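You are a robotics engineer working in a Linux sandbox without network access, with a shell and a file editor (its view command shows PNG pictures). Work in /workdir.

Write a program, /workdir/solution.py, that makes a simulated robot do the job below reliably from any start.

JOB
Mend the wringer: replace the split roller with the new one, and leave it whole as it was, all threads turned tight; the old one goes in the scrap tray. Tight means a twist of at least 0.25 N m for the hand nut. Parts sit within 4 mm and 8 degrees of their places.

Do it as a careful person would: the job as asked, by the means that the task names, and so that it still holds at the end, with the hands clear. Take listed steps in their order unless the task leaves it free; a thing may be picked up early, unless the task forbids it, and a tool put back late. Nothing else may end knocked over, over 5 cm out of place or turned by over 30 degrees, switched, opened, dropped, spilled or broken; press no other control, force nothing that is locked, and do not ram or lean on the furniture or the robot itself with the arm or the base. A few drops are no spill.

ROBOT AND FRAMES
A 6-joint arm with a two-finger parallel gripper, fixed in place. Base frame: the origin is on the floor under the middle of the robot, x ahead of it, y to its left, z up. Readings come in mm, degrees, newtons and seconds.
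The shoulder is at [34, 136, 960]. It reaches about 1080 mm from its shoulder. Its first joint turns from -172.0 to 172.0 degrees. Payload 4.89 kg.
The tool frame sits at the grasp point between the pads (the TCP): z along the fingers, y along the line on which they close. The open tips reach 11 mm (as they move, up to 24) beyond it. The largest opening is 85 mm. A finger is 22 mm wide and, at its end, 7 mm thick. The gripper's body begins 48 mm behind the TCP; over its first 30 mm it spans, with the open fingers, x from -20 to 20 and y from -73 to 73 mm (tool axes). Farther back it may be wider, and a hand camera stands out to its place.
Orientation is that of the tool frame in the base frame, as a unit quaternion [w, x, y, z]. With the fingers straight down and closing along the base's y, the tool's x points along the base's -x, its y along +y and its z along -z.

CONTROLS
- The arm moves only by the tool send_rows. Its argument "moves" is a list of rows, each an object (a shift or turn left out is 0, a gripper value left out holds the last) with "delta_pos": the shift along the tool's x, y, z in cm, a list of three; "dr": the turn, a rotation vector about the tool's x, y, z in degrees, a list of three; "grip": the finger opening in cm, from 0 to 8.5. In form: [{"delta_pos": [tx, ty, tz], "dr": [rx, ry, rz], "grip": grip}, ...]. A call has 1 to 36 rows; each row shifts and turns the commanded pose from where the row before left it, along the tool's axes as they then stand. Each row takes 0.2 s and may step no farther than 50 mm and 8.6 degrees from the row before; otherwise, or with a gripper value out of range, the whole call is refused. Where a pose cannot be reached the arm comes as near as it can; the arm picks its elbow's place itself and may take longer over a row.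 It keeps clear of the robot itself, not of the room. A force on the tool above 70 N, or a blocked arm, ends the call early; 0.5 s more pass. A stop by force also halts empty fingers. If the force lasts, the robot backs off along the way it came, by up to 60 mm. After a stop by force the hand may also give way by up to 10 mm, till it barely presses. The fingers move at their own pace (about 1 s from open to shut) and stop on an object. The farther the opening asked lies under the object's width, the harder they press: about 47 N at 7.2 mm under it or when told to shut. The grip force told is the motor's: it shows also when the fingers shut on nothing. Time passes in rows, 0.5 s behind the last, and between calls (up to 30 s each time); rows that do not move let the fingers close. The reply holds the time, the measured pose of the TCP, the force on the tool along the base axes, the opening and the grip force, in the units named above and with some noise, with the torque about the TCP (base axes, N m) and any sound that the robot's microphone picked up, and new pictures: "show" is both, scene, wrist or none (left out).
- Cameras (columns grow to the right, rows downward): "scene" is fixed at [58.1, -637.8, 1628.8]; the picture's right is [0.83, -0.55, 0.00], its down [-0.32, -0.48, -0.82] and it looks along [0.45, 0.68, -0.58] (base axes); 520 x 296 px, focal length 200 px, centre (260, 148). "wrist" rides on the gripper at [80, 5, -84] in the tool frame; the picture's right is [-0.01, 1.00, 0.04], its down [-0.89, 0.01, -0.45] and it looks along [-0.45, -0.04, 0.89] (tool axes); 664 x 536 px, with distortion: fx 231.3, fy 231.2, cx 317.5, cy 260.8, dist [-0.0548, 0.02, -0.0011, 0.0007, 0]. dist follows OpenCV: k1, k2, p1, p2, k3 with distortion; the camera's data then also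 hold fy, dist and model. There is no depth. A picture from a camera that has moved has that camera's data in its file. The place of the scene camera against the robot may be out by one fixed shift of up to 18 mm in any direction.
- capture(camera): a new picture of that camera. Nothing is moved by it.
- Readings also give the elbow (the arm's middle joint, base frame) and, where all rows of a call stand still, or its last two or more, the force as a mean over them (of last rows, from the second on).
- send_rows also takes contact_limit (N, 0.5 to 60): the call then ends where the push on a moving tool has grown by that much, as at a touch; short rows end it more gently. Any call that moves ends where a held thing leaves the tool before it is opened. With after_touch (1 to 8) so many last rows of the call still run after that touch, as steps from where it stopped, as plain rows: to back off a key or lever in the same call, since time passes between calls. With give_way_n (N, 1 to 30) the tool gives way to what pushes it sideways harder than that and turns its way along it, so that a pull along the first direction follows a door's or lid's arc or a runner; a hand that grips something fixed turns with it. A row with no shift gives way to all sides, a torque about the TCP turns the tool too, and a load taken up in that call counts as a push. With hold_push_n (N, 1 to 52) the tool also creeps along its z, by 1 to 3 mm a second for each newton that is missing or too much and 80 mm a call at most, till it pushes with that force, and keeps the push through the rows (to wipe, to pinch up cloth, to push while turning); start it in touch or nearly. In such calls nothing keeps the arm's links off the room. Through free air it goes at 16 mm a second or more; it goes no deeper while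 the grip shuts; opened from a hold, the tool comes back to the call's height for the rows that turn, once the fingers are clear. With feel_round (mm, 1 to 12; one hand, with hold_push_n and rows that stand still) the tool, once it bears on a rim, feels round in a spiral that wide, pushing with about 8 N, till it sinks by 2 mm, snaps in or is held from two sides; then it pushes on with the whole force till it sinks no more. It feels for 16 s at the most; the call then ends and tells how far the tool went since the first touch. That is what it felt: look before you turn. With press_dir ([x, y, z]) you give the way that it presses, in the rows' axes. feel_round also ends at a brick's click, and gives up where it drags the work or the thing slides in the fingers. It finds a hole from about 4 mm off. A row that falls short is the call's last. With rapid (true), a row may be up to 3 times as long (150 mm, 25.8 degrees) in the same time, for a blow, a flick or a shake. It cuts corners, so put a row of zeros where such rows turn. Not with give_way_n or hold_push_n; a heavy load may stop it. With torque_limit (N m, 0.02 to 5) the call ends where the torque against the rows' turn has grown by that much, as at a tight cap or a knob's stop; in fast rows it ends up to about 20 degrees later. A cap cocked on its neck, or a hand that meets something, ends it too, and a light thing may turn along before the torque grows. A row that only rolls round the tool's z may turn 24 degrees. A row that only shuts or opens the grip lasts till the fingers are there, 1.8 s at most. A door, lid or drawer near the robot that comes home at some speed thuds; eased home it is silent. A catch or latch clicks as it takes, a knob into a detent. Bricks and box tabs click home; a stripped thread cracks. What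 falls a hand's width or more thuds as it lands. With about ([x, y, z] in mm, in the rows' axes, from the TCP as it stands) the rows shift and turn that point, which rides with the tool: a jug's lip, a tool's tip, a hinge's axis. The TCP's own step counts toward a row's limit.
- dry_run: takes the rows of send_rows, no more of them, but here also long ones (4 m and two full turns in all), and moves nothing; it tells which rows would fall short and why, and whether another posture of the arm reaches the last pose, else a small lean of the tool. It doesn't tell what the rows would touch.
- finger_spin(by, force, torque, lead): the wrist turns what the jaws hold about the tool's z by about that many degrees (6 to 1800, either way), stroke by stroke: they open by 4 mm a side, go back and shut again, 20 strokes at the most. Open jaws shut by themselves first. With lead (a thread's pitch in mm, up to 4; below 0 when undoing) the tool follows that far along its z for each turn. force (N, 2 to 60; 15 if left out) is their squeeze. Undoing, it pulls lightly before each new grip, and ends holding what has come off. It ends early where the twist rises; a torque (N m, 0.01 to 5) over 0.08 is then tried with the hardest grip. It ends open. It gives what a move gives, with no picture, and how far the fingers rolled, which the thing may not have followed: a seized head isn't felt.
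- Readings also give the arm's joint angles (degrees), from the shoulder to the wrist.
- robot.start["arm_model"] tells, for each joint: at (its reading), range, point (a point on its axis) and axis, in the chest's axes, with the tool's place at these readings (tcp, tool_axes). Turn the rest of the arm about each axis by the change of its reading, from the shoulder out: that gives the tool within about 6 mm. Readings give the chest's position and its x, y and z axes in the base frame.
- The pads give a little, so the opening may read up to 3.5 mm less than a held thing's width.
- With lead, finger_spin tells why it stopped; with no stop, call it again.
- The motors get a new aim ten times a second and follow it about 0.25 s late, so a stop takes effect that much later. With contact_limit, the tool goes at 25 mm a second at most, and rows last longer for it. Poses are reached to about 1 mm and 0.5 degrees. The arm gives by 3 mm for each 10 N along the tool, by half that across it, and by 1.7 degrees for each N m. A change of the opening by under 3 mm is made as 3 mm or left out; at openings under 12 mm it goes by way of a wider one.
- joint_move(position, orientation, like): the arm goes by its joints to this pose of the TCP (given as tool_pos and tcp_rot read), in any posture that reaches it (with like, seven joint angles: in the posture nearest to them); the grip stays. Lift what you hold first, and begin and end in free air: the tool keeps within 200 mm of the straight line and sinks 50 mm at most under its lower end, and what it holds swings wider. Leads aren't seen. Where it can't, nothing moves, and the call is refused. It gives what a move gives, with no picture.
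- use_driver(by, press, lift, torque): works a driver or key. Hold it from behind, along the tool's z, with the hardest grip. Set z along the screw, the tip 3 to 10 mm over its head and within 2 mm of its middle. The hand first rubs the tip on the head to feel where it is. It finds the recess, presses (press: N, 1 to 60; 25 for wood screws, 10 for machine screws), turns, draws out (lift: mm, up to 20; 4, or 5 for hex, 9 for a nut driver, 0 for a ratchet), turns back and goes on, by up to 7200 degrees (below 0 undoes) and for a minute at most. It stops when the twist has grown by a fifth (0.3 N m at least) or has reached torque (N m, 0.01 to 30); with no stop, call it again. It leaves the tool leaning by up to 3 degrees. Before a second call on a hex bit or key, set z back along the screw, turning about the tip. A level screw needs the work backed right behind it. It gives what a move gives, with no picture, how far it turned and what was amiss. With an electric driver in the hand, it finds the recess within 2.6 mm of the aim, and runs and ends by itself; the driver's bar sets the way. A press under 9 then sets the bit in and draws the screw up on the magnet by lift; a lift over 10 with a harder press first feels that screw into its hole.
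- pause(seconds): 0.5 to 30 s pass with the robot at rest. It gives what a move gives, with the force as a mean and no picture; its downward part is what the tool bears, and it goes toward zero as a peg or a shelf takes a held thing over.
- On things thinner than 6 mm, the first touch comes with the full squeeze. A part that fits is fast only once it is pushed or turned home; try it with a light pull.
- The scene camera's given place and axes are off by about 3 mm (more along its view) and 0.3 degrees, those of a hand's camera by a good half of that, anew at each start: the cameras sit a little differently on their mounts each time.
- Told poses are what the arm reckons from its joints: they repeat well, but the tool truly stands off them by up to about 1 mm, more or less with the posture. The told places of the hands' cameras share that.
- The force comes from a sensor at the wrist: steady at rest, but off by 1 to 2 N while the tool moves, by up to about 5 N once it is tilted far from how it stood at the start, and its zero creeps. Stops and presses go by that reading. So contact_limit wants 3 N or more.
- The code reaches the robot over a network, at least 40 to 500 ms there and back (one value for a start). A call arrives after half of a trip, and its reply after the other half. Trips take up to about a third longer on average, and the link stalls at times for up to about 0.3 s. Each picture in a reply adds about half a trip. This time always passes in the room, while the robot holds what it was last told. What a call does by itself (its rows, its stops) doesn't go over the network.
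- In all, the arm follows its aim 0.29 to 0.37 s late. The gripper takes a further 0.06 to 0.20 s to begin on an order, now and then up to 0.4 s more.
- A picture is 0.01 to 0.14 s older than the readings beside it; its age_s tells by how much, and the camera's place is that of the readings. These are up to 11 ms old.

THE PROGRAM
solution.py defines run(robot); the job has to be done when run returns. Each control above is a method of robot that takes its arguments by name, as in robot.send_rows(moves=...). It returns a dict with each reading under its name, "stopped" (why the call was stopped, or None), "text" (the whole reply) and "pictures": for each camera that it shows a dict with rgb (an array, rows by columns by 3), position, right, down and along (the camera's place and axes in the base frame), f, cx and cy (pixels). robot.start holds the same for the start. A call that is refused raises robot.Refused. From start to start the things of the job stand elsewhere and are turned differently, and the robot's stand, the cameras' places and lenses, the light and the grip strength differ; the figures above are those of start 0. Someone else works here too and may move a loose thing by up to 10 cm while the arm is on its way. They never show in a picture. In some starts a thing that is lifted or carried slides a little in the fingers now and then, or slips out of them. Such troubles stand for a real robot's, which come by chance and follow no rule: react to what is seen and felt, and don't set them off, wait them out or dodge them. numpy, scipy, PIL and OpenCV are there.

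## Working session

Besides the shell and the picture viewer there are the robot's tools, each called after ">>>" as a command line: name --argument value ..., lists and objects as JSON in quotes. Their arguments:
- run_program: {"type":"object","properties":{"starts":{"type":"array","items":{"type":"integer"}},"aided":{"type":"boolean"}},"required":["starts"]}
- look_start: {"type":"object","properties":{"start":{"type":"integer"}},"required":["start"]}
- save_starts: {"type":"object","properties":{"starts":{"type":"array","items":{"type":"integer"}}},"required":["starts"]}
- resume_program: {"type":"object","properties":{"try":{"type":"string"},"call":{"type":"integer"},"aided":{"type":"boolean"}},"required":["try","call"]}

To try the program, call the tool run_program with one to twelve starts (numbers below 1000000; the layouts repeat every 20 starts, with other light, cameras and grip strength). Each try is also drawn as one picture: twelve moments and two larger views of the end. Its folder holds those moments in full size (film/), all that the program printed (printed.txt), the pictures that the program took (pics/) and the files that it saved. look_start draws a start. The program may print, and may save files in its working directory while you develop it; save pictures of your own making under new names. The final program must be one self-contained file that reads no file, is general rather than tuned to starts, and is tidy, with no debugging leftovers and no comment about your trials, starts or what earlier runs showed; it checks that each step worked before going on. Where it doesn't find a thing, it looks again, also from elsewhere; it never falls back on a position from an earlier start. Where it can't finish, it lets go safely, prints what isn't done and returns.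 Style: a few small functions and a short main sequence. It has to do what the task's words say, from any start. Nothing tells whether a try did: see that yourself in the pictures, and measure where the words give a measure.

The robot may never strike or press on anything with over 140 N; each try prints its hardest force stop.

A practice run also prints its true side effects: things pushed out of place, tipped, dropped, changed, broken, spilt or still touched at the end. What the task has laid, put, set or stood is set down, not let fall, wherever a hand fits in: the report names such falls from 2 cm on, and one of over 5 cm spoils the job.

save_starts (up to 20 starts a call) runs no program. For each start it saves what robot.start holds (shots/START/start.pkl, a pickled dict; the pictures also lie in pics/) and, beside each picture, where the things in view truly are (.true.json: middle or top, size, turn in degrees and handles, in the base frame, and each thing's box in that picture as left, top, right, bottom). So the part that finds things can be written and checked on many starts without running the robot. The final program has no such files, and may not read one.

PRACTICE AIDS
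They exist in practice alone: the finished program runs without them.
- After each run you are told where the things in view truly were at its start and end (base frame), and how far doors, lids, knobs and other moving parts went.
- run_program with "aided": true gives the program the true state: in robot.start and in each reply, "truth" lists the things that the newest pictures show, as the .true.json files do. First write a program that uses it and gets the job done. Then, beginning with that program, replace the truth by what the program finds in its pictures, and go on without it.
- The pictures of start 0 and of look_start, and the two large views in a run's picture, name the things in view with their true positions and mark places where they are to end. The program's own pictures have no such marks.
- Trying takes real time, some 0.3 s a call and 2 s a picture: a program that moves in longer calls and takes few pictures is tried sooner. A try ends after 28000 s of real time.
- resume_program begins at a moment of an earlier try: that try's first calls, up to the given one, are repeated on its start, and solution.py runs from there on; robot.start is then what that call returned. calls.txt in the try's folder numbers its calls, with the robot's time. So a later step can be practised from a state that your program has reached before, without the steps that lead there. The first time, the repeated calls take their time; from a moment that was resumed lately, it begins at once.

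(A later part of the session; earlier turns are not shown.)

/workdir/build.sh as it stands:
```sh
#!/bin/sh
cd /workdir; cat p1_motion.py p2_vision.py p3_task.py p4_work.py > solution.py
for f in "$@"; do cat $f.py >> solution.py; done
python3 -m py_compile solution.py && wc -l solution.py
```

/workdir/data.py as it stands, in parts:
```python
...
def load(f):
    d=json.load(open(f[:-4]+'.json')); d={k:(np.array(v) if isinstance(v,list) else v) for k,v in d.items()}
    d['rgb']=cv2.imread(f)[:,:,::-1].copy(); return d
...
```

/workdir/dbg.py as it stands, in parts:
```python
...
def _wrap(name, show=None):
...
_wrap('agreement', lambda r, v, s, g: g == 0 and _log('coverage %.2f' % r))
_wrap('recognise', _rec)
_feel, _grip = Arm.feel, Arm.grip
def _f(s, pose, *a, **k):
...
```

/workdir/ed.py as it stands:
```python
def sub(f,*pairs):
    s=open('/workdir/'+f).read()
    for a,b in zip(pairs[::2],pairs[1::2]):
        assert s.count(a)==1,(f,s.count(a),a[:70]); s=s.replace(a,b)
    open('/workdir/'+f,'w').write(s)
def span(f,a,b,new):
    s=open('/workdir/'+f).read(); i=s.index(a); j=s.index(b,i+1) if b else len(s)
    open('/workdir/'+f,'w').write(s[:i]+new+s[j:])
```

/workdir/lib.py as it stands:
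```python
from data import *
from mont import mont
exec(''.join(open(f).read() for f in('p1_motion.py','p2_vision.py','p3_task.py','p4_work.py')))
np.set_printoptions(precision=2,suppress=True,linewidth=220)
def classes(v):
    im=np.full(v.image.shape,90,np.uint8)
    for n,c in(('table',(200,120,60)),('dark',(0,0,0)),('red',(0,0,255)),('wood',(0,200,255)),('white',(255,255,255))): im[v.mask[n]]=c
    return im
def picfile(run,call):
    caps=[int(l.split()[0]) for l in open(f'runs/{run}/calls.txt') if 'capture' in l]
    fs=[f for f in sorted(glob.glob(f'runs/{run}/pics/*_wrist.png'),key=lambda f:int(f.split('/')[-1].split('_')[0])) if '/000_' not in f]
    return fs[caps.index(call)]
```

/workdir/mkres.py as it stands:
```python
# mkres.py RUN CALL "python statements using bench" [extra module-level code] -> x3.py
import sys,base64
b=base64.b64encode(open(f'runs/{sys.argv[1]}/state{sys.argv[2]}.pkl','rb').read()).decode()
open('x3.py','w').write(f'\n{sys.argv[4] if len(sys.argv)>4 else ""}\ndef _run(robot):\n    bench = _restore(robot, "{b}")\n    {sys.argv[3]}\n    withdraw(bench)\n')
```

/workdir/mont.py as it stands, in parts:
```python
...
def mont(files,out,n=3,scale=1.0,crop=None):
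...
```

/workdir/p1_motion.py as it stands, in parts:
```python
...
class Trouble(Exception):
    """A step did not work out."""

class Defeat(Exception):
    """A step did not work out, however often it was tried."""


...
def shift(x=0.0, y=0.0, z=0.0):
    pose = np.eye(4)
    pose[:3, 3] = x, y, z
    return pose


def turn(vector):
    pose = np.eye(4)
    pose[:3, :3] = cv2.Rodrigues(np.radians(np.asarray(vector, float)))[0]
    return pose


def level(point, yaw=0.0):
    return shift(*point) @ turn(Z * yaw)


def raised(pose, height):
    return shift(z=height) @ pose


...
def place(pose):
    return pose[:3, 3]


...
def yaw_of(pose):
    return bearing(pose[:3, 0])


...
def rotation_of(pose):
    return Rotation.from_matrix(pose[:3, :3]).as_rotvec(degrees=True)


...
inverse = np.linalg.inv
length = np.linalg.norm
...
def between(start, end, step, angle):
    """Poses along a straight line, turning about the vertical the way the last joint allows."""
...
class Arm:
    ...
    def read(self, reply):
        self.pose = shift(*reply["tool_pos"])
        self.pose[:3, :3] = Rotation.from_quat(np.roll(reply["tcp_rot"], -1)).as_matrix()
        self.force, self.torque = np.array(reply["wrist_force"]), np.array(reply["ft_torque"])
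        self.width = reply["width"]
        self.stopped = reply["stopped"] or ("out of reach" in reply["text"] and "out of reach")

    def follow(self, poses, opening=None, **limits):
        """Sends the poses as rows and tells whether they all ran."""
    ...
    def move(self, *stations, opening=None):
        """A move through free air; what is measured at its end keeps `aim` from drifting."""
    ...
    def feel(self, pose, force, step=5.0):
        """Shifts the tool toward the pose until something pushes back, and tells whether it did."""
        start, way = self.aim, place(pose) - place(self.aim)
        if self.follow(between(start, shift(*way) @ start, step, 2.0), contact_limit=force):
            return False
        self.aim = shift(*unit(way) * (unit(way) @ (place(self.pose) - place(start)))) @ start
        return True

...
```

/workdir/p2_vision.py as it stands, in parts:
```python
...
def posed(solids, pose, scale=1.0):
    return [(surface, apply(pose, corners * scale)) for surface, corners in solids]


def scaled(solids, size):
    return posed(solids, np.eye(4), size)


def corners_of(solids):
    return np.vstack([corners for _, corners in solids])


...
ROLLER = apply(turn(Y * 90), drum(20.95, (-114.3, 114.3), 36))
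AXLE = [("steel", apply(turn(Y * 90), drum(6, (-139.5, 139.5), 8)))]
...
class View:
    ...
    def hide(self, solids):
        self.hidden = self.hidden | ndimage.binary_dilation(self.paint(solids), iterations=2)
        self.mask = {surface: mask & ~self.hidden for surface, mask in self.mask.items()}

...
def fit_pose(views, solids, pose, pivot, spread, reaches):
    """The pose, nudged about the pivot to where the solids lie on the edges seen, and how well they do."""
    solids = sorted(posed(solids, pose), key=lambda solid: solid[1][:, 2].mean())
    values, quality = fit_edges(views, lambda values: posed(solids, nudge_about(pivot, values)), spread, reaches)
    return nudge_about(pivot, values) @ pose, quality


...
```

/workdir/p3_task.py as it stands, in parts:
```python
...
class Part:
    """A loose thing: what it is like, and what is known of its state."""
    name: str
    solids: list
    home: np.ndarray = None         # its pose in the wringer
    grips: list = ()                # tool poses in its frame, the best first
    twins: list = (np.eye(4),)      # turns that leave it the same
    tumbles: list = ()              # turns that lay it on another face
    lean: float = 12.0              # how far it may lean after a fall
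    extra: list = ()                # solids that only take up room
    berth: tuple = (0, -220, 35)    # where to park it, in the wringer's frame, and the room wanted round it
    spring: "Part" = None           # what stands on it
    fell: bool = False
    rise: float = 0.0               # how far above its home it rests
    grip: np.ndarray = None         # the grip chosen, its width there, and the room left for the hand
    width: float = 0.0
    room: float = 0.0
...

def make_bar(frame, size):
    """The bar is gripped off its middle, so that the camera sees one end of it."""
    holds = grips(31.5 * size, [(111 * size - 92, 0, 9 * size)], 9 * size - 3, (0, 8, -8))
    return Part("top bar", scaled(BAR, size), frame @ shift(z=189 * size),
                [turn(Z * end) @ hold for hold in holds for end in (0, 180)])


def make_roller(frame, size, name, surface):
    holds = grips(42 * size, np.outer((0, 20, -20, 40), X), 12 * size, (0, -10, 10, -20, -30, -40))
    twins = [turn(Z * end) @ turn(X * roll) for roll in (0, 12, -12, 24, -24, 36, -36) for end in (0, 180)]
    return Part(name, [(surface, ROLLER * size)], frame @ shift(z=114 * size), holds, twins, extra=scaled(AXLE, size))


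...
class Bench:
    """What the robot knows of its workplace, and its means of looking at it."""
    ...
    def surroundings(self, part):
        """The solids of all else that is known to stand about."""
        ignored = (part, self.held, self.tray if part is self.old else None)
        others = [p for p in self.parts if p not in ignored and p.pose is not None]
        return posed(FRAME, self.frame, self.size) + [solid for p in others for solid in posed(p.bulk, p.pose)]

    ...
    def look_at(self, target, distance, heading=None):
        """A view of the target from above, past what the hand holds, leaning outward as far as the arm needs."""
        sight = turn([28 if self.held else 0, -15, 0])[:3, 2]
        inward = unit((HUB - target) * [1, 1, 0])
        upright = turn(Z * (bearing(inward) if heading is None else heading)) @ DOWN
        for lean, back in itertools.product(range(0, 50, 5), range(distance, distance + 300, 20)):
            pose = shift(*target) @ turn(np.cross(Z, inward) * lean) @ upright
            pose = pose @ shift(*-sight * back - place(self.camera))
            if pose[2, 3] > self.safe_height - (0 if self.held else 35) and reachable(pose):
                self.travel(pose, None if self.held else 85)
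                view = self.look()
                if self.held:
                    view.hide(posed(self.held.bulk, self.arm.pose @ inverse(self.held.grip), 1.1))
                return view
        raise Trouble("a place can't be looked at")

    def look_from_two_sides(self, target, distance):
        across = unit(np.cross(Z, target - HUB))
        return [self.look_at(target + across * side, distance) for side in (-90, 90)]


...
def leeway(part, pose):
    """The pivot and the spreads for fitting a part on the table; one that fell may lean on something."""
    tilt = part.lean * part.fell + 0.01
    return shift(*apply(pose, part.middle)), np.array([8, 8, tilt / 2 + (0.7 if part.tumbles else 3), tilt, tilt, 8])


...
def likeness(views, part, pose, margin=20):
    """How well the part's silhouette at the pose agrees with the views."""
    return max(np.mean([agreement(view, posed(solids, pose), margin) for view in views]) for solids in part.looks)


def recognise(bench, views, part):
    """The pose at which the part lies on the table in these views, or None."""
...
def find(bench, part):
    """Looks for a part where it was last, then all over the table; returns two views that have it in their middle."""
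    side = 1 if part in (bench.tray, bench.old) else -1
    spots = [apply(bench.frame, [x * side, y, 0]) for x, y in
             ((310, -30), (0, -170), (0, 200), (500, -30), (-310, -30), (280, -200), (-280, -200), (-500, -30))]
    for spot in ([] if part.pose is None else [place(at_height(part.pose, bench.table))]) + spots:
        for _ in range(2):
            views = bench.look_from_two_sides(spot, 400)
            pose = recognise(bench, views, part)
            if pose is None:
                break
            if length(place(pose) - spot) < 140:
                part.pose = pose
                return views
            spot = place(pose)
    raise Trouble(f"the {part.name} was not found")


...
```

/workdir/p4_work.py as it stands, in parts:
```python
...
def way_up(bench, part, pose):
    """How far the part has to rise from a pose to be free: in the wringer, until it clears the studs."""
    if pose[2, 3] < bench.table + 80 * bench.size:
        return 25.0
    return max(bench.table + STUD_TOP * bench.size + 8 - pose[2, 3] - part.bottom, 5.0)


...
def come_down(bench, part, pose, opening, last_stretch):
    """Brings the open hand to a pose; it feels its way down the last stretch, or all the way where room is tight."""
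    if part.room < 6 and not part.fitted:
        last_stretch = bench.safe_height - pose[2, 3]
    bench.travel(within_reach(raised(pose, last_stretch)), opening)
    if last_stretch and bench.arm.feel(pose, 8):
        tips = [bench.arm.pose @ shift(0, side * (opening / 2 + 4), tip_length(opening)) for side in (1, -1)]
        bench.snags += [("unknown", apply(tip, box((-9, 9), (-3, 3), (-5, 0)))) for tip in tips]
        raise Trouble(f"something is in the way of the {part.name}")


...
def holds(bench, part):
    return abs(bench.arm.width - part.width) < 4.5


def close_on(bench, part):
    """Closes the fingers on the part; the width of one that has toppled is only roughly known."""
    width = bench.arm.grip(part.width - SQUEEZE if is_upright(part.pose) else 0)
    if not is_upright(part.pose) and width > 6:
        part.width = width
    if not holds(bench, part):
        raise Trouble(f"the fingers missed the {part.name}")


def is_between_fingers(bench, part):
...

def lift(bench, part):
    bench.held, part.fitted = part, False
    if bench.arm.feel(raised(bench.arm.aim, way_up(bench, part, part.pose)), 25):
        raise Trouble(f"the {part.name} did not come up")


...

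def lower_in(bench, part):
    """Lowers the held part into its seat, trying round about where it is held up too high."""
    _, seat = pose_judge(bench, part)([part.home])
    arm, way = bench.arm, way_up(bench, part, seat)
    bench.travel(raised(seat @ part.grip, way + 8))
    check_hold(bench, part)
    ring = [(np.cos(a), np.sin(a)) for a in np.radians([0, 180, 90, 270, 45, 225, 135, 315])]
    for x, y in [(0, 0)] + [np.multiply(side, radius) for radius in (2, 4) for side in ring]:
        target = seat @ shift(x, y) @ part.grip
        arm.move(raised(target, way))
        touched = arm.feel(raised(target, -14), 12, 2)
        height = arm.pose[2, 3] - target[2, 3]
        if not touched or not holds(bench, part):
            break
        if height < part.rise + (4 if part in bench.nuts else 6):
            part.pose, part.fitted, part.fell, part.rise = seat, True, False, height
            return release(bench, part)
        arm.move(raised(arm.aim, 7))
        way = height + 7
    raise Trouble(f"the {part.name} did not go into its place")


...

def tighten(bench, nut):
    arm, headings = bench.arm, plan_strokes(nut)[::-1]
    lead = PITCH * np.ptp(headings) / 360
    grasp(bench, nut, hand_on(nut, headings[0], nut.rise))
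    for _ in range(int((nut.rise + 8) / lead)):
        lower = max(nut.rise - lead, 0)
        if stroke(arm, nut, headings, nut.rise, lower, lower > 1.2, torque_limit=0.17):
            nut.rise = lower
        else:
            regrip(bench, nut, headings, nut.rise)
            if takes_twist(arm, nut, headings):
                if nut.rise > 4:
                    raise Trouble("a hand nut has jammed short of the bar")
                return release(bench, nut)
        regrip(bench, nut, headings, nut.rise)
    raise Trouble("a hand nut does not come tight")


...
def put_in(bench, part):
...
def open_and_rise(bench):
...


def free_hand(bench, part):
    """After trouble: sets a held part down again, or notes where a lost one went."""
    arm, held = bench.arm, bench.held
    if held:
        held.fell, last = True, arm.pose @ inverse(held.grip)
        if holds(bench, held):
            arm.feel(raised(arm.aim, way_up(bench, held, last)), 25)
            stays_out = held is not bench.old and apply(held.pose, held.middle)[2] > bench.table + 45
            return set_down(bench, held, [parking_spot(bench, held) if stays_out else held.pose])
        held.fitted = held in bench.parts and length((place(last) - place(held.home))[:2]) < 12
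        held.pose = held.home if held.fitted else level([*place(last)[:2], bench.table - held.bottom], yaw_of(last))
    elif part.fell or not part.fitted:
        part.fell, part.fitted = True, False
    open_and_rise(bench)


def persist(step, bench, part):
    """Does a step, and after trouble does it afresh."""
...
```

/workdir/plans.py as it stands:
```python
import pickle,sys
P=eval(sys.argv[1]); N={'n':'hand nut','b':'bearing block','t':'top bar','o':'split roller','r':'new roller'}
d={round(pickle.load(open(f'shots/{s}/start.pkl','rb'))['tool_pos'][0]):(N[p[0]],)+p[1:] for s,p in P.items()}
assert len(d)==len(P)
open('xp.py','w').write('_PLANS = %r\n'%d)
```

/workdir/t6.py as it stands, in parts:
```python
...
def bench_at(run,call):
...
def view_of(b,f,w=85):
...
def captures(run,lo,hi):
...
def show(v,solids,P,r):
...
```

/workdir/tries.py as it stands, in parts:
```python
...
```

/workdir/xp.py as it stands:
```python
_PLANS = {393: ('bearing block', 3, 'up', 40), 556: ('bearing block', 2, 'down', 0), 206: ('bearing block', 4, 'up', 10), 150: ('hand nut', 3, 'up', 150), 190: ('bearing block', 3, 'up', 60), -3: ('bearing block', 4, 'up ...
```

View /workdir/v/a.png

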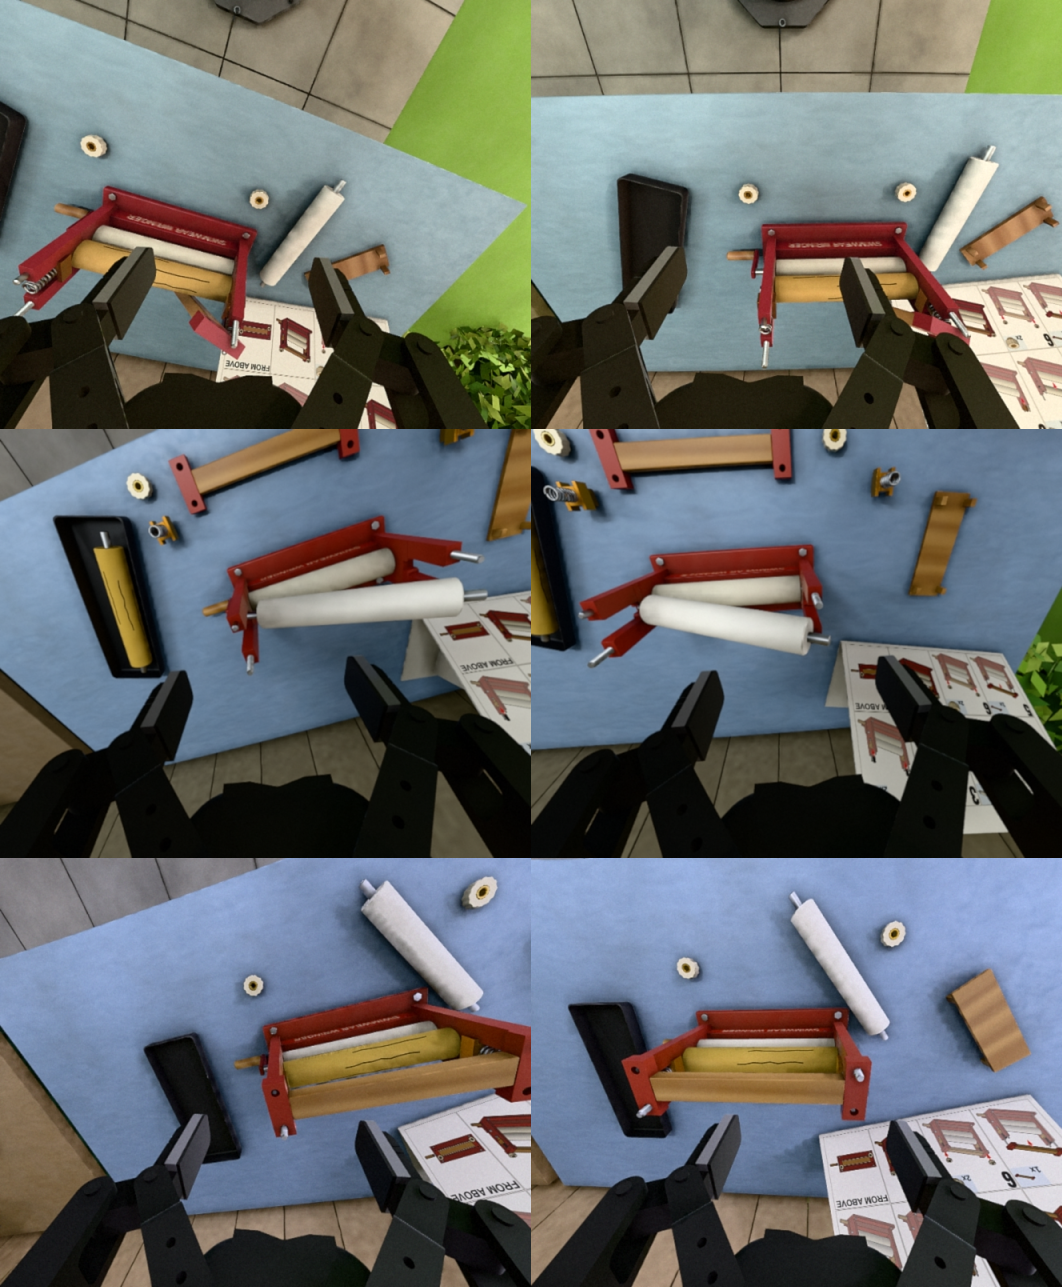

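```bash
cd /workdir && mkdir -p bak3 && cp p?_*.py bak3/ && python3 - <<'E'
from ed import *
sub('p3_task.py','''    lean: float = 12.0 ''','''    perches: list = ()              # poses, from its home, in which it may lie on the wringer after a fall
    lean: float = 12.0 ''',
'''def make_bar(frame, size):
''','''def on_one_end(height, half_length):
    return [shift(z=height / 2) @ turn(Y * np.degrees(height / half_length / 2) * end) for end in (1, -1)]


def make_bar(frame, size):
''',
'''                [turn(Z * end) @ hold for hold in holds for end in (0, 180)])
''','''                [turn(Z * end) @ hold for hold in holds for end in (0, 180)], perches=on_one_end(35 * size, 125 * size))
''',
'''    return Part(name, [(surface, ROLLER * size)], frame @ shift(z=114 * size), holds, twins, extra=scaled(AXLE, size))
''','''    return Part(name, [(surface, ROLLER * size)], frame @ shift(z=114 * size), holds, twins, extra=scaled(AXLE, size),
                perches=on_one_end(90 * size, 115 * size) + [shift(z=85 * size)])
''',
'''        for _ in range(2):
            views = bench.look_from_two_sides(spot, 400)
            pose = recognise(bench, views, part)
            if pose is None:
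                break
            if length(place(pose) - spot) < 140:
                part.pose = pose
                return views
            spot = place(pose)
    raise Trouble(f"the {part.name} was not found")
''','''        with contextlib.suppress(OutOfSight):
            for _ in range(2):
                views = bench.look_from_two_sides(spot, 400)
                pose = recognise(bench, views, part)
                if pose is None:
                    break
                if length(place(pose) - spot) < 140:
                    part.pose = pose
                    return views
                spot = place(pose)
    raise Trouble(f"the {part.name} was not found")


def pose_on_wringer(bench, views, part):
    """Where a part lies that fell on the wringer: perched on top of it, or else in its seat."""
    for view in views:
        view.hide([solid for solid in bench.surroundings(part) if solid[0] in dict(part.solids)])
    best, found = 1.2, part.home
    for pose in [part.home @ perch for perch in part.perches]:
        pose, quality = fit_pose(views, part.solids, pose, *leeway(part, pose), (16, 8, 4, 2))
        if (score := quality + likeness(views, part, pose, 8)) > best:
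            best, found = score, pose
    return found
''',
'''        raise Trouble("a place can't be looked at")''','''        raise OutOfSight("a place can't be looked at")''')
sub('p1_motion.py','''class Defeat(Exception):''','''class OutOfSight(Trouble):
    """The camera can't be brought to a place."""


class Defeat(Exception):''')
sub('p4_work.py','''    """Brings the open hand to a pose; it feels its way down the last stretch, or all the way where room is tight."""
    if part.room < 6 and not part.fitted:
''','''    """Brings the open hand to a pose; it feels its way down the last stretch, or all the way if in doubt."""
    if part.fell if part.fitted else part.room < 6:
''',
'''def lower_in(bench, part):
''','''def is_on_stud(arm):
    """Whether the held nut, eased up a little, is kept from going sideways."""
    rest = arm.aim
    arm.move(raised(rest, 3))
    caught = arm.feel(raised(rest, 3) @ shift(y=6), 8, 1)
    arm.move(raised(rest, 3), rest)
    return caught


def lower_in(bench, part):
''',
'''        if height < part.rise + (4 if part in bench.nuts else 6):
''','''        if height < part.rise + 6 and (part not in bench.nuts or is_on_stud(arm)):
''',
'''def tighten(bench, nut):
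''','''def tighten(bench, nut):
    if not nut.fitted:
        put_in(bench, nut)
''',
'''        held.fitted = held in bench.parts and length((place(last) - place(held.home))[:2]) < 12
''','''        held.fitted = held in bench.parts and length(place(last - held.home)[:2]) < (12 if held.tumbles else 70)
''',
'''        part.fell, part.fitted = True, False
    open_and_rise(bench)
''','''        part.fell, part.fitted = True, False
    open_and_rise(bench)
    if held and held.fitted and held.perches:
        held.pose = pose_on_wringer(bench, bench.look_from_two_sides(place(bench.frame), 420), held)
''')
E
cat > t13.py <<'E'
from t6 import *
import lib
_fp=lib.fit_pose
def fp(views,solids,*a):
    r=_fp(views,solids,*a); P=inverse(part.home)@r[0]; print('   ',place(P).round(),rotation_of(P).round(),'q%.2f l%.2f'%(r[1],likeness(views,part,r[0],8))); return r
lib.fit_pose=fp
ims=[]
cases=eval(sys.argv[1]) if len(sys.argv)>1 else (('020_start11',184,188,'b.new'),('033_start323',144,148,'b.bar'),('020_start7',118,126,'b.bar'))
for run,lo,hi,get in cases:
    b=bench_at(run,lo); part=eval(get); part.fell=True; print(run,get)
    b.camera=Bench(type('R',(),{'start':pickle.load(open(f"shots/{run.split('start')[1]}/start.pkl",'rb'))})).camera
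    vs=[view_of(b,f) for f in captures(run,lo,hi)[:2]]
    pose=pose_on_wringer(b,vs,part)
    ims+=[show(v,posed(part.solids,pose),place(pose),220) for v in vs]
mont(ims,'v/a.png',4,1)
E
python3 t13.py; awk 'length>120' p?_*.py
```

```text
020_start11 b.new
    [-7.  7. 47.] [-2. 22. -3.] q0.87 l0.92
    [-0.  8. 38.] [-1. -7. -5.] q0.11 l0.61
    [-5. -2. 65.] [ -1.   7. -11.] q0.54 l0.80
033_start323 b.bar
    [-1. -0. -0.] [ 0. -0. -0.] q0.95 l0.93
    [-1. -0. -0.] [ 0. -0. -0.] q0.93 l0.93
020_start7 b.bar
    [ 6. -7. 15.] [-1. 10. -2.] q0.06 l0.23
    [-1. -8. 13.] [ 2. -2.  5.] q0.17 l0.27
```

View /workdir/v/a.png

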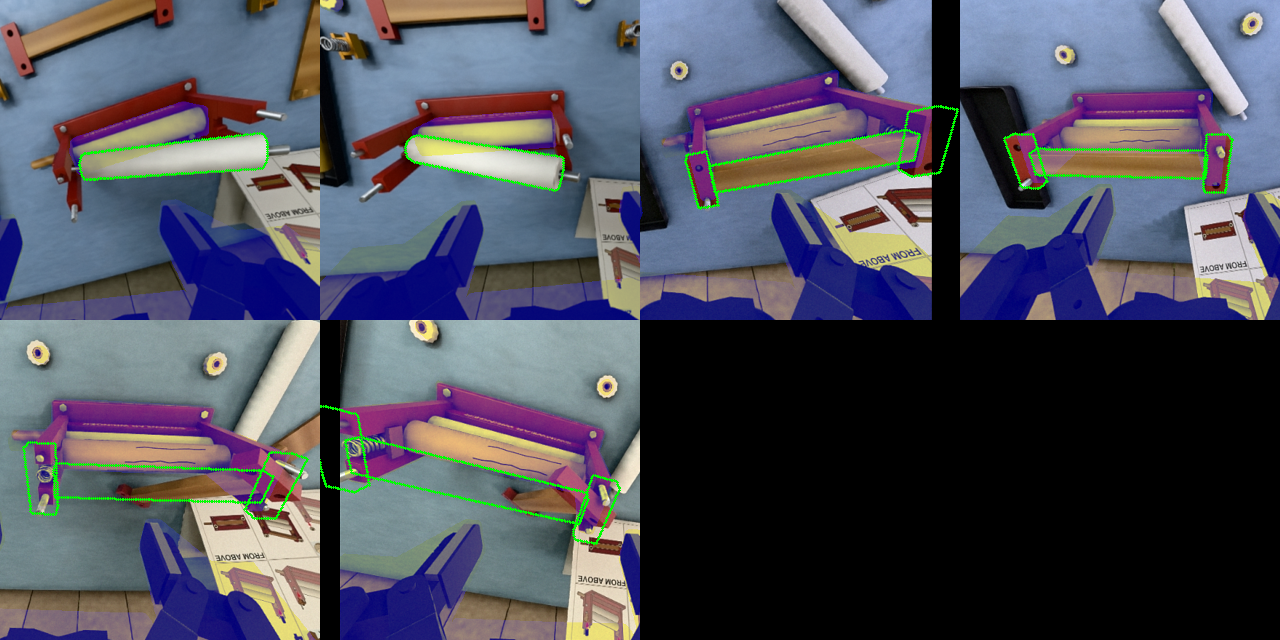

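```bash
cd /workdir && python3 - <<'E'
from ed import *
sub('p3_task.py','best, found = 1.2, part.home','best, found = 1.45, part.home')
sub('p4_work.py','''    if not holds(bench, part):
        raise Trouble(f"the fingers missed the {part.name}")
''','''    if not holds(bench, part):
        part.fell = part.fell or width < part.width
        raise Trouble(f"the fingers missed the {part.name}")
''')
sub('dbg.py',"_wrap('recognise', _rec)\n","_wrap('recognise', _rec); _wrap('pose_on_wringer', _rec)\n")
E
sed -i 's/part.fell = part.fell or width < part.width/part.fell = part.fell or bool(width < part.width)/' p4_work.py
python3 plans.py "{0:('t',1,'up',15),5:('t',1,'up',35),9:('t',2,'down',10),11:('r',1,'down',30),12:('r',1,'down',5),17:('o',1,'up',10),2:('o',1,'up',40)}"; ./build.sh dbg x2 xp; python3 -c "
import pickle
print([round(pickle.load(open(f'shots/{s}/start.pkl','rb'))['tool_pos'][0]) for s in (214,323)]); print(open('xp.py').read())"
```

```text
1415 solution.py
[453, 191]
_PLANS = {393: ('top bar', 1, 'up', 15), 556: ('top bar', 1, 'up', 35), -20: ('top bar', 2, 'down', 10), 238: ('new roller', 1, 'down', 30), 206: ('new roller', 1, 'down', 5), 549: ('split roller', 1, 'up', 10), 190: ('split roller', 1, 'up', 40)}
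```

>>> run_program --starts '[214,323,0,5,9,11,12,17,2]' --aided true

```text
start 214: the program ran to its end; ended at 946 s after 417 calls; force stops 0; side effects: none; picture: runs/034_start214/film.png
truly, at the start (base frame, mm): new roller middle [689.0, -399.0, 700.0], turned 148.0 degrees; bearing block middle [601.0, -463.0, 804.0], turned -139.0 degrees; bearing block middle [441.0, -605.0, 804.0], turned -139.0 degrees; pressure spring middle [441.0, -605.0, 830.0], turned -139.0 degrees; top bar middle [521.0, -534.0, 851.0], turned -139.0 degrees; hand nut middle [587.0, -447.0, 867.0], turned -139.0 degrees; hand nut middle [455.0, -621.0, 869.0], turned -155.0 degrees; split roller middle [521.0, -534.0, 780.0], turned -139.0 degrees; wring scrap top [375.0, -759.0, 685.0], turned -129.0 degrees
truly, at the end (base frame, mm): new roller middle [520.0, -536.0, 780.0], turned 41.0 degrees; bearing block middle [601.0, -463.0, 804.0], turned -139.0 degrees; bearing block middle [440.0, -606.0, 804.0], turned -139.0 degrees; pressure spring middle [441.0, -606.0, 830.0], turned -139.0 degrees; top bar middle [521.0, -536.0, 851.0], turned -139.0 degrees; hand nut middle [587.0, -447.0, 867.0], turned -89.0 degrees; hand nut middle [455.0, -621.0, 867.0], turned 132.0 degrees; split roller middle [384.0, -756.0, 703.0], turned -39.0 degrees; wring scrap top [375.0, -759.0, 685.0], turned -129.0 degrees; wringer crank middle [513.0, -541.0, 741.0], turned to 0.0 degrees (shut 0.0, open 360.0)
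truly, parts that move: wringer crank turns from 0 (shut) to 360 (open) degrees: 0 at the start, 0 to 0 on the way, 0 at the end
Trouble: the hand nut did not come to rest
The wringer is mended.

start 323: the program ran to its end; ended at 1511 s after 591 calls; force stops 0; side effects: none; picture: runs/034_start323/film.png
truly, at the start (base frame, mm): new roller middle [473.0, -597.0, 736.0], turned -21.0 degrees; bearing block middle [526.0, -691.0, 849.0], turned -148.0 degrees; bearing block middle [329.0, -814.0, 849.0], turned -148.0 degrees; top bar middle [428.0, -753.0, 900.0], turned -148.0 degrees; hand nut middle [514.0, -672.0, 919.0], turned 110.0 degrees; hand nut middle [342.0, -834.0, 918.0], turned -148.0 degrees; split roller middle [428.0, -753.0, 822.0], turned -148.0 degrees; wring scrap top [208.0, -977.0, 720.0], turned -148.0 degrees
truly, at the end (base frame, mm): new roller middle [427.0, -754.0, 822.0], turned 32.0 degrees; bearing block middle [526.0, -691.0, 849.0], turned -148.0 degrees; top bar middle [427.0, -753.0, 900.0], turned -148.0 degrees; hand nut middle [514.0, -672.0, 917.0], turned 5.0 degrees; hand nut middle [342.0, -834.0, 917.0], turned -44.0 degrees; split roller middle [207.0, -970.0, 740.0], turned 122.0 degrees; wring scrap top [209.0, -977.0, 720.0], turned -148.0 degrees; wringer crank middle [418.0, -759.0, 781.0], turned to 0.0 degrees (shut 0.0, open 360.0); scrap tray middle [209.0, -977.0, 730.0], turned -148.0 degrees
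truly, parts that move: wringer crank turns from 0 (shut) to 360 (open) degrees: 0 at the start, 0 to 0 on the way, 0 at the end
The wringer is mended.

start 0: the program ran to its end; ended at 934 s after 379 calls; force stops 2, the hardest at 78 N; side effects: none; picture: runs/034_start0/film.png
truly, at the start (base frame, mm): new roller middle [656.0, 513.0, 806.0], turned 0.0 degrees; bearing block middle [748.0, 346.0, 920.0], turned -80.0 degrees; bearing block middle [789.0, 101.0, 920.0], turned -80.0 degrees; pressure spring middle [789.0, 101.0, 949.0], turned -80.0 degrees; top bar middle [768.0, 223.0, 975.0], turned -80.0 degrees; hand nut middle [723.0, 342.0, 995.0], turned 120.0 degrees; hand nut middle [814.0, 105.0, 993.0], turned -80.0 degrees; split roller middle [768.0, 223.0, 891.0], turned -80.0 degrees; wring scrap top [740.0, -140.0, 781.0], turned -88.0 degrees
truly, at the end (base frame, mm): new roller middle [768.0, 222.0, 891.0], turned -80.0 degrees; bearing block middle [748.0, 346.0, 920.0], turned -80.0 degrees; pressure spring middle [748.0, 347.0, 949.0], turned -80.0 degrees; bearing block middle [789.0, 100.0, 920.0], turned -80.0 degrees; pressure spring middle [790.0, 100.0, 949.0], turned -81.0 degrees; top bar middle [767.0, 224.0, 974.0], turned -81.0 degrees; split roller middle [744.0, -139.0, 802.0], turned 2.0 degrees; wring scrap top [741.0, -140.0, 781.0], turned -88.0 degrees; wringer crank middle [770.0, 211.0, 846.0], turned to 0.0 degrees (shut 0.0, open 360.0)
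truly, parts that move: wringer crank turns from 0 (shut) to 360 (open) degrees: 0 at the start, 0 to 0 on the way, 0 at the end
Trouble: a move was stopped (practice drop)
Trouble: the top bar did not come up
Trouble: a move was stopped (stopped in row 3: the force on the tool passed its limit at 75 N (the readings are from after the stop); the commanded pose is now the measured one)
Trouble: a move was stopped (stopped in row 4: the force on the tool passed its limit at 78 N (the readings are from after the stop); the commanded pose is now the measured one)
The wringer is mended.

start 5: the program ran to its end; ended at 861 s after 373 calls; force stops 0; side effects: none; picture: runs/034_start5/film.png
truly, at the start (base frame, mm): new roller middle [795.0, -99.0, 724.0], turned -124.0 degrees; bearing block middle [614.0, 57.0, 837.0], turned -97.0 degrees; bearing block middle [588.0, -173.0, 837.0], turned -97.0 degrees; top bar middle [601.0, -58.0, 888.0], turned -97.0 degrees; hand nut middle [591.0, 60.0, 905.0], turned -97.0 degrees; hand nut middle [611.0, -176.0, 905.0], turned -97.0 degrees; split roller middle [601.0, -58.0, 810.0], turned -97.0 degrees; wring scrap top [522.0, -358.0, 708.0], turned -67.0 degrees; wringer crank middle [600.0, -70.0, 769.0], turned to 0.0 degrees (shut 0.0, open 360.0)
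truly, at the end (base frame, mm): new roller middle [600.0, -59.0, 810.0], turned -96.0 degrees; bearing block middle [614.0, 56.0, 837.0], turned -97.0 degrees; pressure spring middle [614.0, 56.0, 864.0], turned -97.0 degrees; bearing block middle [587.0, -174.0, 837.0], turned -97.0 degrees; pressure spring middle [588.0, -173.0, 864.0], turned -97.0 degrees; top bar middle [601.0, -58.0, 888.0], turned -97.0 degrees; hand nut middle [591.0, 60.0, 905.0], turned -16.0 degrees; hand nut middle [611.0, -176.0, 905.0], turned 60.0 degrees; split roller middle [526.0, -357.0, 728.0], turned 24.0 degrees; wring scrap top [522.0, -358.0, 708.0], turned -67.0 degrees; wringer crank middle [600.0, -70.0, 769.0], turned to 0.0 degrees (shut 0.0, open 360.0)
truly, parts that move: wringer crank turns from 0 (shut) to 360 (open) degrees: 0 at the start, 0 to 0 on the way, 0 at the end
Trouble: a move was stopped (practice drop)
The wringer is mended.

start 9: the program ran to its end; ended at 1070 s after 404 calls; force stops 0; side effects: none; picture: runs/034_start9/film.png
truly, at the start (base frame, mm): new roller middle [624.0, -305.0, 811.0], turned -55.0 degrees; bearing block middle [582.0, -462.0, 932.0], turned -133.0 degrees; pressure spring middle [582.0, -462.0, 961.0], turned -133.0 degrees; bearing block middle [412.0, -642.0, 932.0], turned -133.0 degrees; pressure spring middle [412.0, -642.0, 961.0], turned -133.0 degrees; top bar middle [497.0, -552.0, 986.0], turned -133.0 degrees; hand nut middle [430.0, -659.0, 1005.0], turned 86.0 degrees; split roller middle [497.0, -552.0, 903.0], turned -133.0 degrees; wring scrap top [292.0, -864.0, 794.0], turned -134.0 degrees
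truly, at the end (base frame, mm): new roller middle [496.0, -554.0, 903.0], turned -133.0 degrees; bearing block middle [411.0, -643.0, 932.0], turned -133.0 degrees; pressure spring middle [410.0, -643.0, 961.0], turned -123.0 degrees; top bar middle [521.0, -620.0, 892.0], turned 173.0 degrees; hand nut middle [495.0, -373.0, 799.0], turned 62.0 degrees; hand nut middle [272.0, -609.0, 799.0], turned -79.0 degrees; split roller middle [291.0, -861.0, 814.0], turned -44.0 degrees; wring scrap top [292.0, -865.0, 794.0], turned -134.0 degrees; scrap tray middle [292.0, -865.0, 805.0], turned -134.0 degrees
truly, parts that move: wringer crank turns from 0 (shut) to 360 (open) degrees: 0 at the start, 0 to 0 on the way, 0 at the end
Trouble: a move was stopped (practice drop)
Trouble: the fingers missed the top bar
Trouble: the top bar was not found
Trouble: the top bar was not found
Trouble: the top bar was not found
Trouble: the top bar was not found
Stopped, as the top bar could not be dealt with. Not done: put in the top bar, put in the hand nut, put in the hand nut, tighten the hand nut, tighten the hand nut.

start 11: the program ran to its end; ended at 1116 s after 390 calls; force stops 0; side effects: none; picture: runs/034_start11/film.png
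truly, at the start (base frame, mm): new roller middle [700.0, -42.0, 735.0], turned -174.0 degrees; bearing block middle [712.0, -112.0, 847.0], turned -103.0 degrees; pressure spring middle [712.0, -112.0, 874.0], turned -103.0 degrees; bearing block middle [660.0, -335.0, 847.0], turned -103.0 degrees; top bar middle [686.0, -224.0, 897.0], turned -103.0 degrees; hand nut middle [689.0, -107.0, 914.0], turned -103.0 degrees; hand nut middle [682.0, -340.0, 915.0], turned 140.0 degrees; split roller middle [686.0, -224.0, 820.0], turned -103.0 degrees; wring scrap top [557.0, -540.0, 719.0], turned -123.0 degrees
truly, at the end (base frame, mm): new roller middle [685.0, -225.0, 820.0], turned -103.0 degrees; bearing block middle [712.0, -112.0, 847.0], turned -103.0 degrees; pressure spring middle [712.0, -112.0, 874.0], turned -103.0 degrees; bearing block middle [660.0, -336.0, 847.0], turned -103.0 degrees; pressure spring middle [660.0, -336.0, 874.0], turned -103.0 degrees; top bar middle [686.0, -224.0, 897.0], turned -103.0 degrees; hand nut middle [689.0, -107.0, 914.0], turned -28.0 degrees; hand nut middle [682.0, -340.0, 914.0], turned -95.0 degrees; split roller middle [568.0, -528.0, 738.0], turned -32.0 degrees; wring scrap top [558.0, -540.0, 719.0], turned -123.0 degrees; wringer crank middle [683.0, -235.0, 779.0], turned to 0.0 degrees (shut 0.0, open 360.0)
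truly, parts that move: wringer crank turns from 0 (shut) to 360 (open) degrees: 0 at the start, 0 to 0 on the way, 0 at the end
Trouble: something is in the way of the new roller
Trouble: a move was stopped (practice drop)
Trouble: the top bar is no longer where it was seen
The wringer is mended.

start 12: the program ran to its end; ended at 970 s after 379 calls; force stops 0; side effects: none; picture: runs/034_start12/film.png
truly, at the start (base frame, mm): new roller middle [736.0, -212.0, 792.0], turned -57.0 degrees; bearing block middle [706.0, -290.0, 910.0], turned -128.0 degrees; pressure spring middle [706.0, -290.0, 938.0], turned -128.0 degrees; bearing block middle [558.0, -479.0, 910.0], turned -128.0 degrees; pressure spring middle [558.0, -479.0, 938.0], turned -128.0 degrees; top bar middle [632.0, -384.0, 963.0], turned -128.0 degrees; hand nut middle [687.0, -275.0, 982.0], turned 36.0 degrees; hand nut middle [577.0, -494.0, 981.0], turned -128.0 degrees; split roller middle [632.0, -384.0, 882.0], turned -128.0 degrees; wring scrap top [426.0, -658.0, 776.0], turned -150.0 degrees
truly, at the end (base frame, mm): new roller middle [632.0, -386.0, 882.0], turned -128.0 degrees; bearing block middle [706.0, -289.0, 910.0], turned -129.0 degrees; pressure spring middle [706.0, -289.0, 938.0], turned -129.0 degrees; bearing block middle [558.0, -479.0, 910.0], turned -128.0 degrees; pressure spring middle [558.0, -480.0, 938.0], turned -128.0 degrees; top bar middle [633.0, -385.0, 963.0], turned -128.0 degrees; hand nut middle [687.0, -275.0, 981.0], turned 16.0 degrees; split roller middle [432.0, -662.0, 796.0], turned -60.0 degrees; wring scrap top [426.0, -659.0, 776.0], turned -150.0 degrees; wringer crank middle [625.0, -394.0, 839.0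], turned to 0.0 degrees (shut 0.0, open 360.0)
truly, parts that move: wringer crank turns from 0 (shut) to 360 (open) degrees: 0 at the start, 0 to 0 on the way, 0 at the end
Trouble: a move was stopped (practice drop)
The wringer is mended.

start 17: the program ran to its end; ended at 1001 s after 409 calls; force stops 0; side effects: none; picture: runs/034_start17/film.png
truly, at the start (base frame, mm): new roller middle [339.0, -503.0, 737.0], turned -145.0 degrees; bearing block middle [543.0, -506.0, 854.0], turned -149.0 degrees; pressure spring middle [543.0, -506.0, 882.0], turned -149.0 degrees; top bar middle [441.0, -566.0, 906.0], turned -149.0 degrees; hand nut middle [531.0, -485.0, 926.0], turned -128.0 degrees; split roller middle [441.0, -566.0, 826.0], turned -149.0 degrees; wring scrap top [133.0, -716.0, 721.0], turned -178.0 degrees
truly, at the end (base frame, mm): new roller middle [440.0, -567.0, 826.0], turned -149.0 degrees; bearing block middle [543.0, -506.0, 854.0], turned -149.0 degrees; pressure spring middle [543.0, -506.0, 882.0], turned -149.0 degrees; bearing block middle [338.0, -627.0, 854.0], turned -149.0 degrees; pressure spring middle [339.0, -628.0, 882.0], turned -149.0 degrees; top bar middle [441.0, -566.0, 906.0], turned -149.0 degrees; hand nut middle [531.0, -485.0, 924.0], turned -99.0 degrees; split roller middle [135.0, -720.0, 741.0], turned -88.0 degrees; wring scrap top [133.0, -717.0, 721.0], turned -178.0 degrees; wringer crank middle [430.0, -573.0, 784.0], turned to 0.0 degrees (shut 0.0, open 360.0)
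truly, parts that move: wringer crank turns from 0 (shut) to 360 (open) degrees: 0 at the start, 0 to 0 on the way, 0 at the end
Trouble: a move was stopped (practice drop)
Trouble: the new roller is no longer where it was seen
The wringer is mended.

start 2: the program ran to its end; ended at 915 s after 363 calls; force stops 0; side effects: none; picture: runs/034_start2/film.png
truly, at the start (base frame, mm): new roller middle [760.0, -306.0, 820.0], turned -54.0 degrees; bearing block middle [691.0, -426.0, 938.0], turned -139.0 degrees; pressure spring middle [691.0, -426.0, 969.0], turned -139.0 degrees; bearing block middle [497.0, -598.0, 938.0], turned -139.0 degrees; top bar middle [594.0, -512.0, 995.0], turned -139.0 degrees; hand nut middle [674.0, -407.0, 1015.0], turned 16.0 degrees; hand nut middle [514.0, -617.0, 1016.0], turned -132.0 degrees; split roller middle [594.0, -512.0, 909.0], turned -139.0 degrees; wring scrap top [291.0, -864.0, 794.0], turned -111.0 degrees
truly, at the end (base frame, mm): new roller middle [593.0, -513.0, 908.0], turned -139.0 degrees; bearing block middle [691.0, -426.0, 938.0], turned -139.0 degrees; bearing block middle [497.0, -598.0, 938.0], turned -139.0 degrees; top bar middle [595.0, -512.0, 995.0], turned -138.0 degrees; hand nut middle [514.0, -617.0, 1015.0], turned 29.0 degrees; split roller middle [300.0, -863.0, 816.0], turned 159.0 degrees; wring scrap top [291.0, -865.0, 794.0], turned -111.0 degrees; wringer crank middle [584.0, -521.0, 862.0], turned to 0.0 degrees (shut 0.0, open 360.0)
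truly, parts that move: wringer crank turns from 0 (shut) to 360 (open) degrees: 0 at the start, 0 to 0 on the way, 0 at the end
Trouble: a move was stopped (practice drop)
The wringer is mended.
```

```bash
cd /workdir; . ./sh.rc; n=$(grep -m1 TROUBLE runs/034_start0/log.txt | awk '{print $1}'); show 034_start0 $((n)) $((n+32)) | grep -v 'TROUBLE take_off'| cut -c1-120; echo ====; n=$(grep -m1 TROUBLE runs/034_start214/log.txt | awk '{print $1}'); show 034_start214 $((n-6)) $((n+10)); echo ====; grep -e '  > ' runs/034_start323/log.txt | grep -v -e find -e set_down | awk '{printf "%s:%s ", $1,$4}'; echo; python3 tries.py 034
```

```text
 98 243 TROUBLE set_down a move was stopped (practice drop)
 104 253 recognised#3 top bar 2 of 2 [1.87 0.97] [767. 222. 982.] [-0.13 0.07 0.99] top bar err [ 1.1 -2. -9.8] yaw 0.6
 104 253 > take_off top bar
 108 260 spot [ -55. -195. 0.]
 108 260 grip [18.5 0 26.6 0 0 0. ] tool z [ 0.13 -0.07 -0.99] [ 7. -92. 660.] room 11
 110 269 feel (8,) False [0 -0.4 1. ] [0.7 0.1 0.9] w 47.3
 112 273 feel (25,) True [ 0.6 0 -25.4] [ 1.7 2.4 -2.5] w 31.9
 113 274 feel (25,) True [ 0.7 0 -25. ] [ 5.2 1.5 -1.9] w 31.9
 114 276 STOP stopped in row 3: the force on the tool passed its limit at 75 N (the readings are from after the stop); t
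 114 276 TROUBLE parking_spot a move was stopped (stopped in row 3: the force on the tool passed its limit at 75 N (the 
 114 276 TROUBLE free_hand a move was stopped (stopped in row 3: the force on the tool passed its limit at 75 N (the rea
 115 277 feel (25,) True [ 0.1 0 -18.9] [ 4. 1.8 -1. ] w 31.9
 116 278 STOP stopped in row 4: the force on the tool passed its limit at 78 N (the readings are from after the stop); t
 116 278 TROUBLE parking_spot a move was stopped (stopped in row 4: the force on the tool passed its limit at 78 N (the 
 116 278 TROUBLE free_hand a move was stopped (stopped in row 4: the force on the tool passed its limit at 78 N (the rea
 122 288 recognised#4 top bar 2 of 2 [1.78 0.92] [769. 222. 965.] [ 0 0 1.] top bar err [-0.2 -0.6 -9.9] yaw 0.3
 122 288 > take_off top bar
 126 295 spot [ 30. -200. 0.]
 126 295 grip [18.5 0 26.6 0 0 0. ] tool z [0 0 -1.] [ 6. -94. 685.] room 11
 128 304 feel (8,) False [ 0.3 0.6 -0.8] [0.5 0.1 0.4] w 47.3
 130 309 feel (25,) False [ 0.3 0 -1.1] [ 0.2 0.3 -3.4] w 31.9
 130 309 > set_down top bar
====
 98 236 feel (6, 1.5) False [-0.2 0.4 -0.1] [ 0.1 0.6 -0.3] w 28.1
 99 237 feel (25,) False [-0.2 0.4 0.3] [-0.1 0.2 -0.3] w 28.1
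 99 237 > set_down hand nut
 101 242 held#2 [ 0.9 1.4 -2.6 0.1 0.5 0 ] q0.83 hand nut err [ 0.4 -1.3 -9.4] yaw -3.2
 103 246 feel (8,) True [-0.9 0.1 2.3] [0.2 0.9 1. ] w 28.1
 103 246 TROUBLE set_down the hand nut did not come to rest
 103 246 TROUBLE take_off the hand nut did not come to rest
 104 247 feel (25,) False [-0.2 -0.2 0 ] [0.2 0.6 0 ] w 28.1
 108 254 spot [-130. -125. 0.]
 108 254 > set_down hand nut
 110 258 held#3 [ 0.4 0 0.4 0.1 0.3 0 ] q0.76 hand nut err [-2.1 0 -8.8] yaw -3.5
 112 260 feel (8,) False [-0.3 0.3 -0.2] [0.3 0.2 0.2] w 28.1
 113 266 feel (4, 1.5) True [ 0.1 0.2 11.2] [0.5 0.6 0.5] w 28.1
====
18:take_off 89:take_off 128:take_off 143:take_off 158:take_off 173:scrap 200:put_in 215:lower_in 222:put_in 235:lower_in 242:put_in 255:lower_in 262:put_in 269:lower_in 275:put_in 282:lower_in 291:put_in 298:lower_in 307:tighten 484:tighten 
new roller [(0, 2), (1, 8), (2, 1)] [('34.17', 2, '0.2', '-0.4', 'q0.94')]
bearing block [(1, 18)] []
top bar [(0, 1), (1, 8)] []
hand nut [(1, 13), (2, 2), (4, 1)] [('34.11', 2, '0.2', '0.5', 'q0.53'), ('34.214', 4, '0.4', '-1.2', 'q0.57'), ('34.214', 2, '2.5', '1.3', 'q0.54')]
```

```bash
cd /workdir && python3 - <<'E'
from ed import *
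sub('p4_work.py','''def lift(bench, part):
    bench.held, part.fitted = part, False
''','''def straighten(arm, part):
    """Raises the lower end of a long part that lies askew on the wringer, so that it does not jam."""
    sag = abs(part.pose[2, 0]) * corners_of(part.solids)[:, 0].max()
    part.pose = level(place(part.pose) + Z * sag, yaw_of(part.pose))
    arm.follow(between(arm.aim, part.pose @ part.grip, 3, 1), contact_limit=25)


def lift(bench, part):
    if part.fitted and part.fell and part.perches:
        straighten(bench.arm, part)
    bench.held, part.fitted = part, False
''','''        if holds(bench, held):
            arm.feel(raised(arm.aim, way_up(bench, held, last)), 25)
''','''        if holds(bench, held) and not arm.feel(raised(arm.aim, way_up(bench, held, last)), 40):
''','''    """After trouble: sets a held part down again, or notes where a lost one went."""''','''    """After trouble: sets a held part down again, or notes where one is that is lost or stuck."""''')
E
ls runs/034_start0/state*; python3 mkres.py 034_start0 104 "persist(take_off, bench, bench.bar)"; ./build.sh dbg x3
```

```text
runs/034_start0/state104.pkl
runs/034_start0/state122.pkl
runs/034_start0/state137.pkl
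runs/034_start0/state152.pkl
runs/034_start0/state167.pkl
runs/034_start0/state18.pkl
runs/034_start0/state194.pkl
runs/034_start0/state213.pkl
runs/034_start0/state233.pkl
runs/034_start0/state253.pkl
runs/034_start0/state266.pkl
runs/034_start0/state282.pkl
runs/034_start0/state298.pkl
runs/034_start0/state336.pkl
runs/034_start0/state57.pkl
runs/034_start0/state86.pkl
1408 solution.py
```

>>> resume_program --try "034_start0" --call 104 --aided true

```text
start 0: the program ran to its end; ended at 296 s after 19 calls; force stops 0; side effects: none; picture: runs/035_start0/film.png
truly, at the start (base frame, mm): new roller middle [656.0, 513.0, 806.0], turned 0.0 degrees; bearing block middle [748.0, 346.0, 920.0], turned -80.0 degrees; bearing block middle [789.0, 101.0, 920.0], turned -80.0 degrees; pressure spring middle [789.0, 101.0, 949.0], turned -80.0 degrees; top bar middle [768.0, 223.0, 975.0], turned -80.0 degrees; hand nut middle [723.0, 342.0, 995.0], turned 120.0 degrees; hand nut middle [814.0, 105.0, 993.0], turned -80.0 degrees; split roller middle [768.0, 223.0, 891.0], turned -80.0 degrees; wring scrap top [740.0, -140.0, 781.0], turned -88.0 degrees
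truly, at the end (base frame, mm): new roller middle [656.0, 513.0, 806.0], turned 0.0 degrees; bearing block middle [748.0, 346.0, 920.0], turned -80.0 degrees; pressure spring middle [748.0, 346.0, 949.0], turned -80.0 degrees; bearing block middle [789.0, 101.0, 920.0], turned -80.0 degrees; pressure spring middle [789.0, 101.0, 949.0], turned -80.0 degrees; top bar middle [575.0, 162.0, 786.0], turned -81.0 degrees; hand nut middle [623.0, 331.0, 786.0], turned -31.0 degrees; hand nut middle [677.0, 11.0, 786.0], turned 129.0 degrees; split roller middle [768.0, 223.0, 891.0], turned -80.0 degrees; wring scrap top [740.0, -140.0, 781.0], turned -88.0 degrees; wringer crank middle [770.0, 211.0, 846.0], turned to 0.0 degrees (shut 0.0, open 360.0)
truly, parts that move: wringer crank turns from 0 (shut) to 360 (open) degrees: 0 at the start, 0 to 0 on the way, 0 at the end
```

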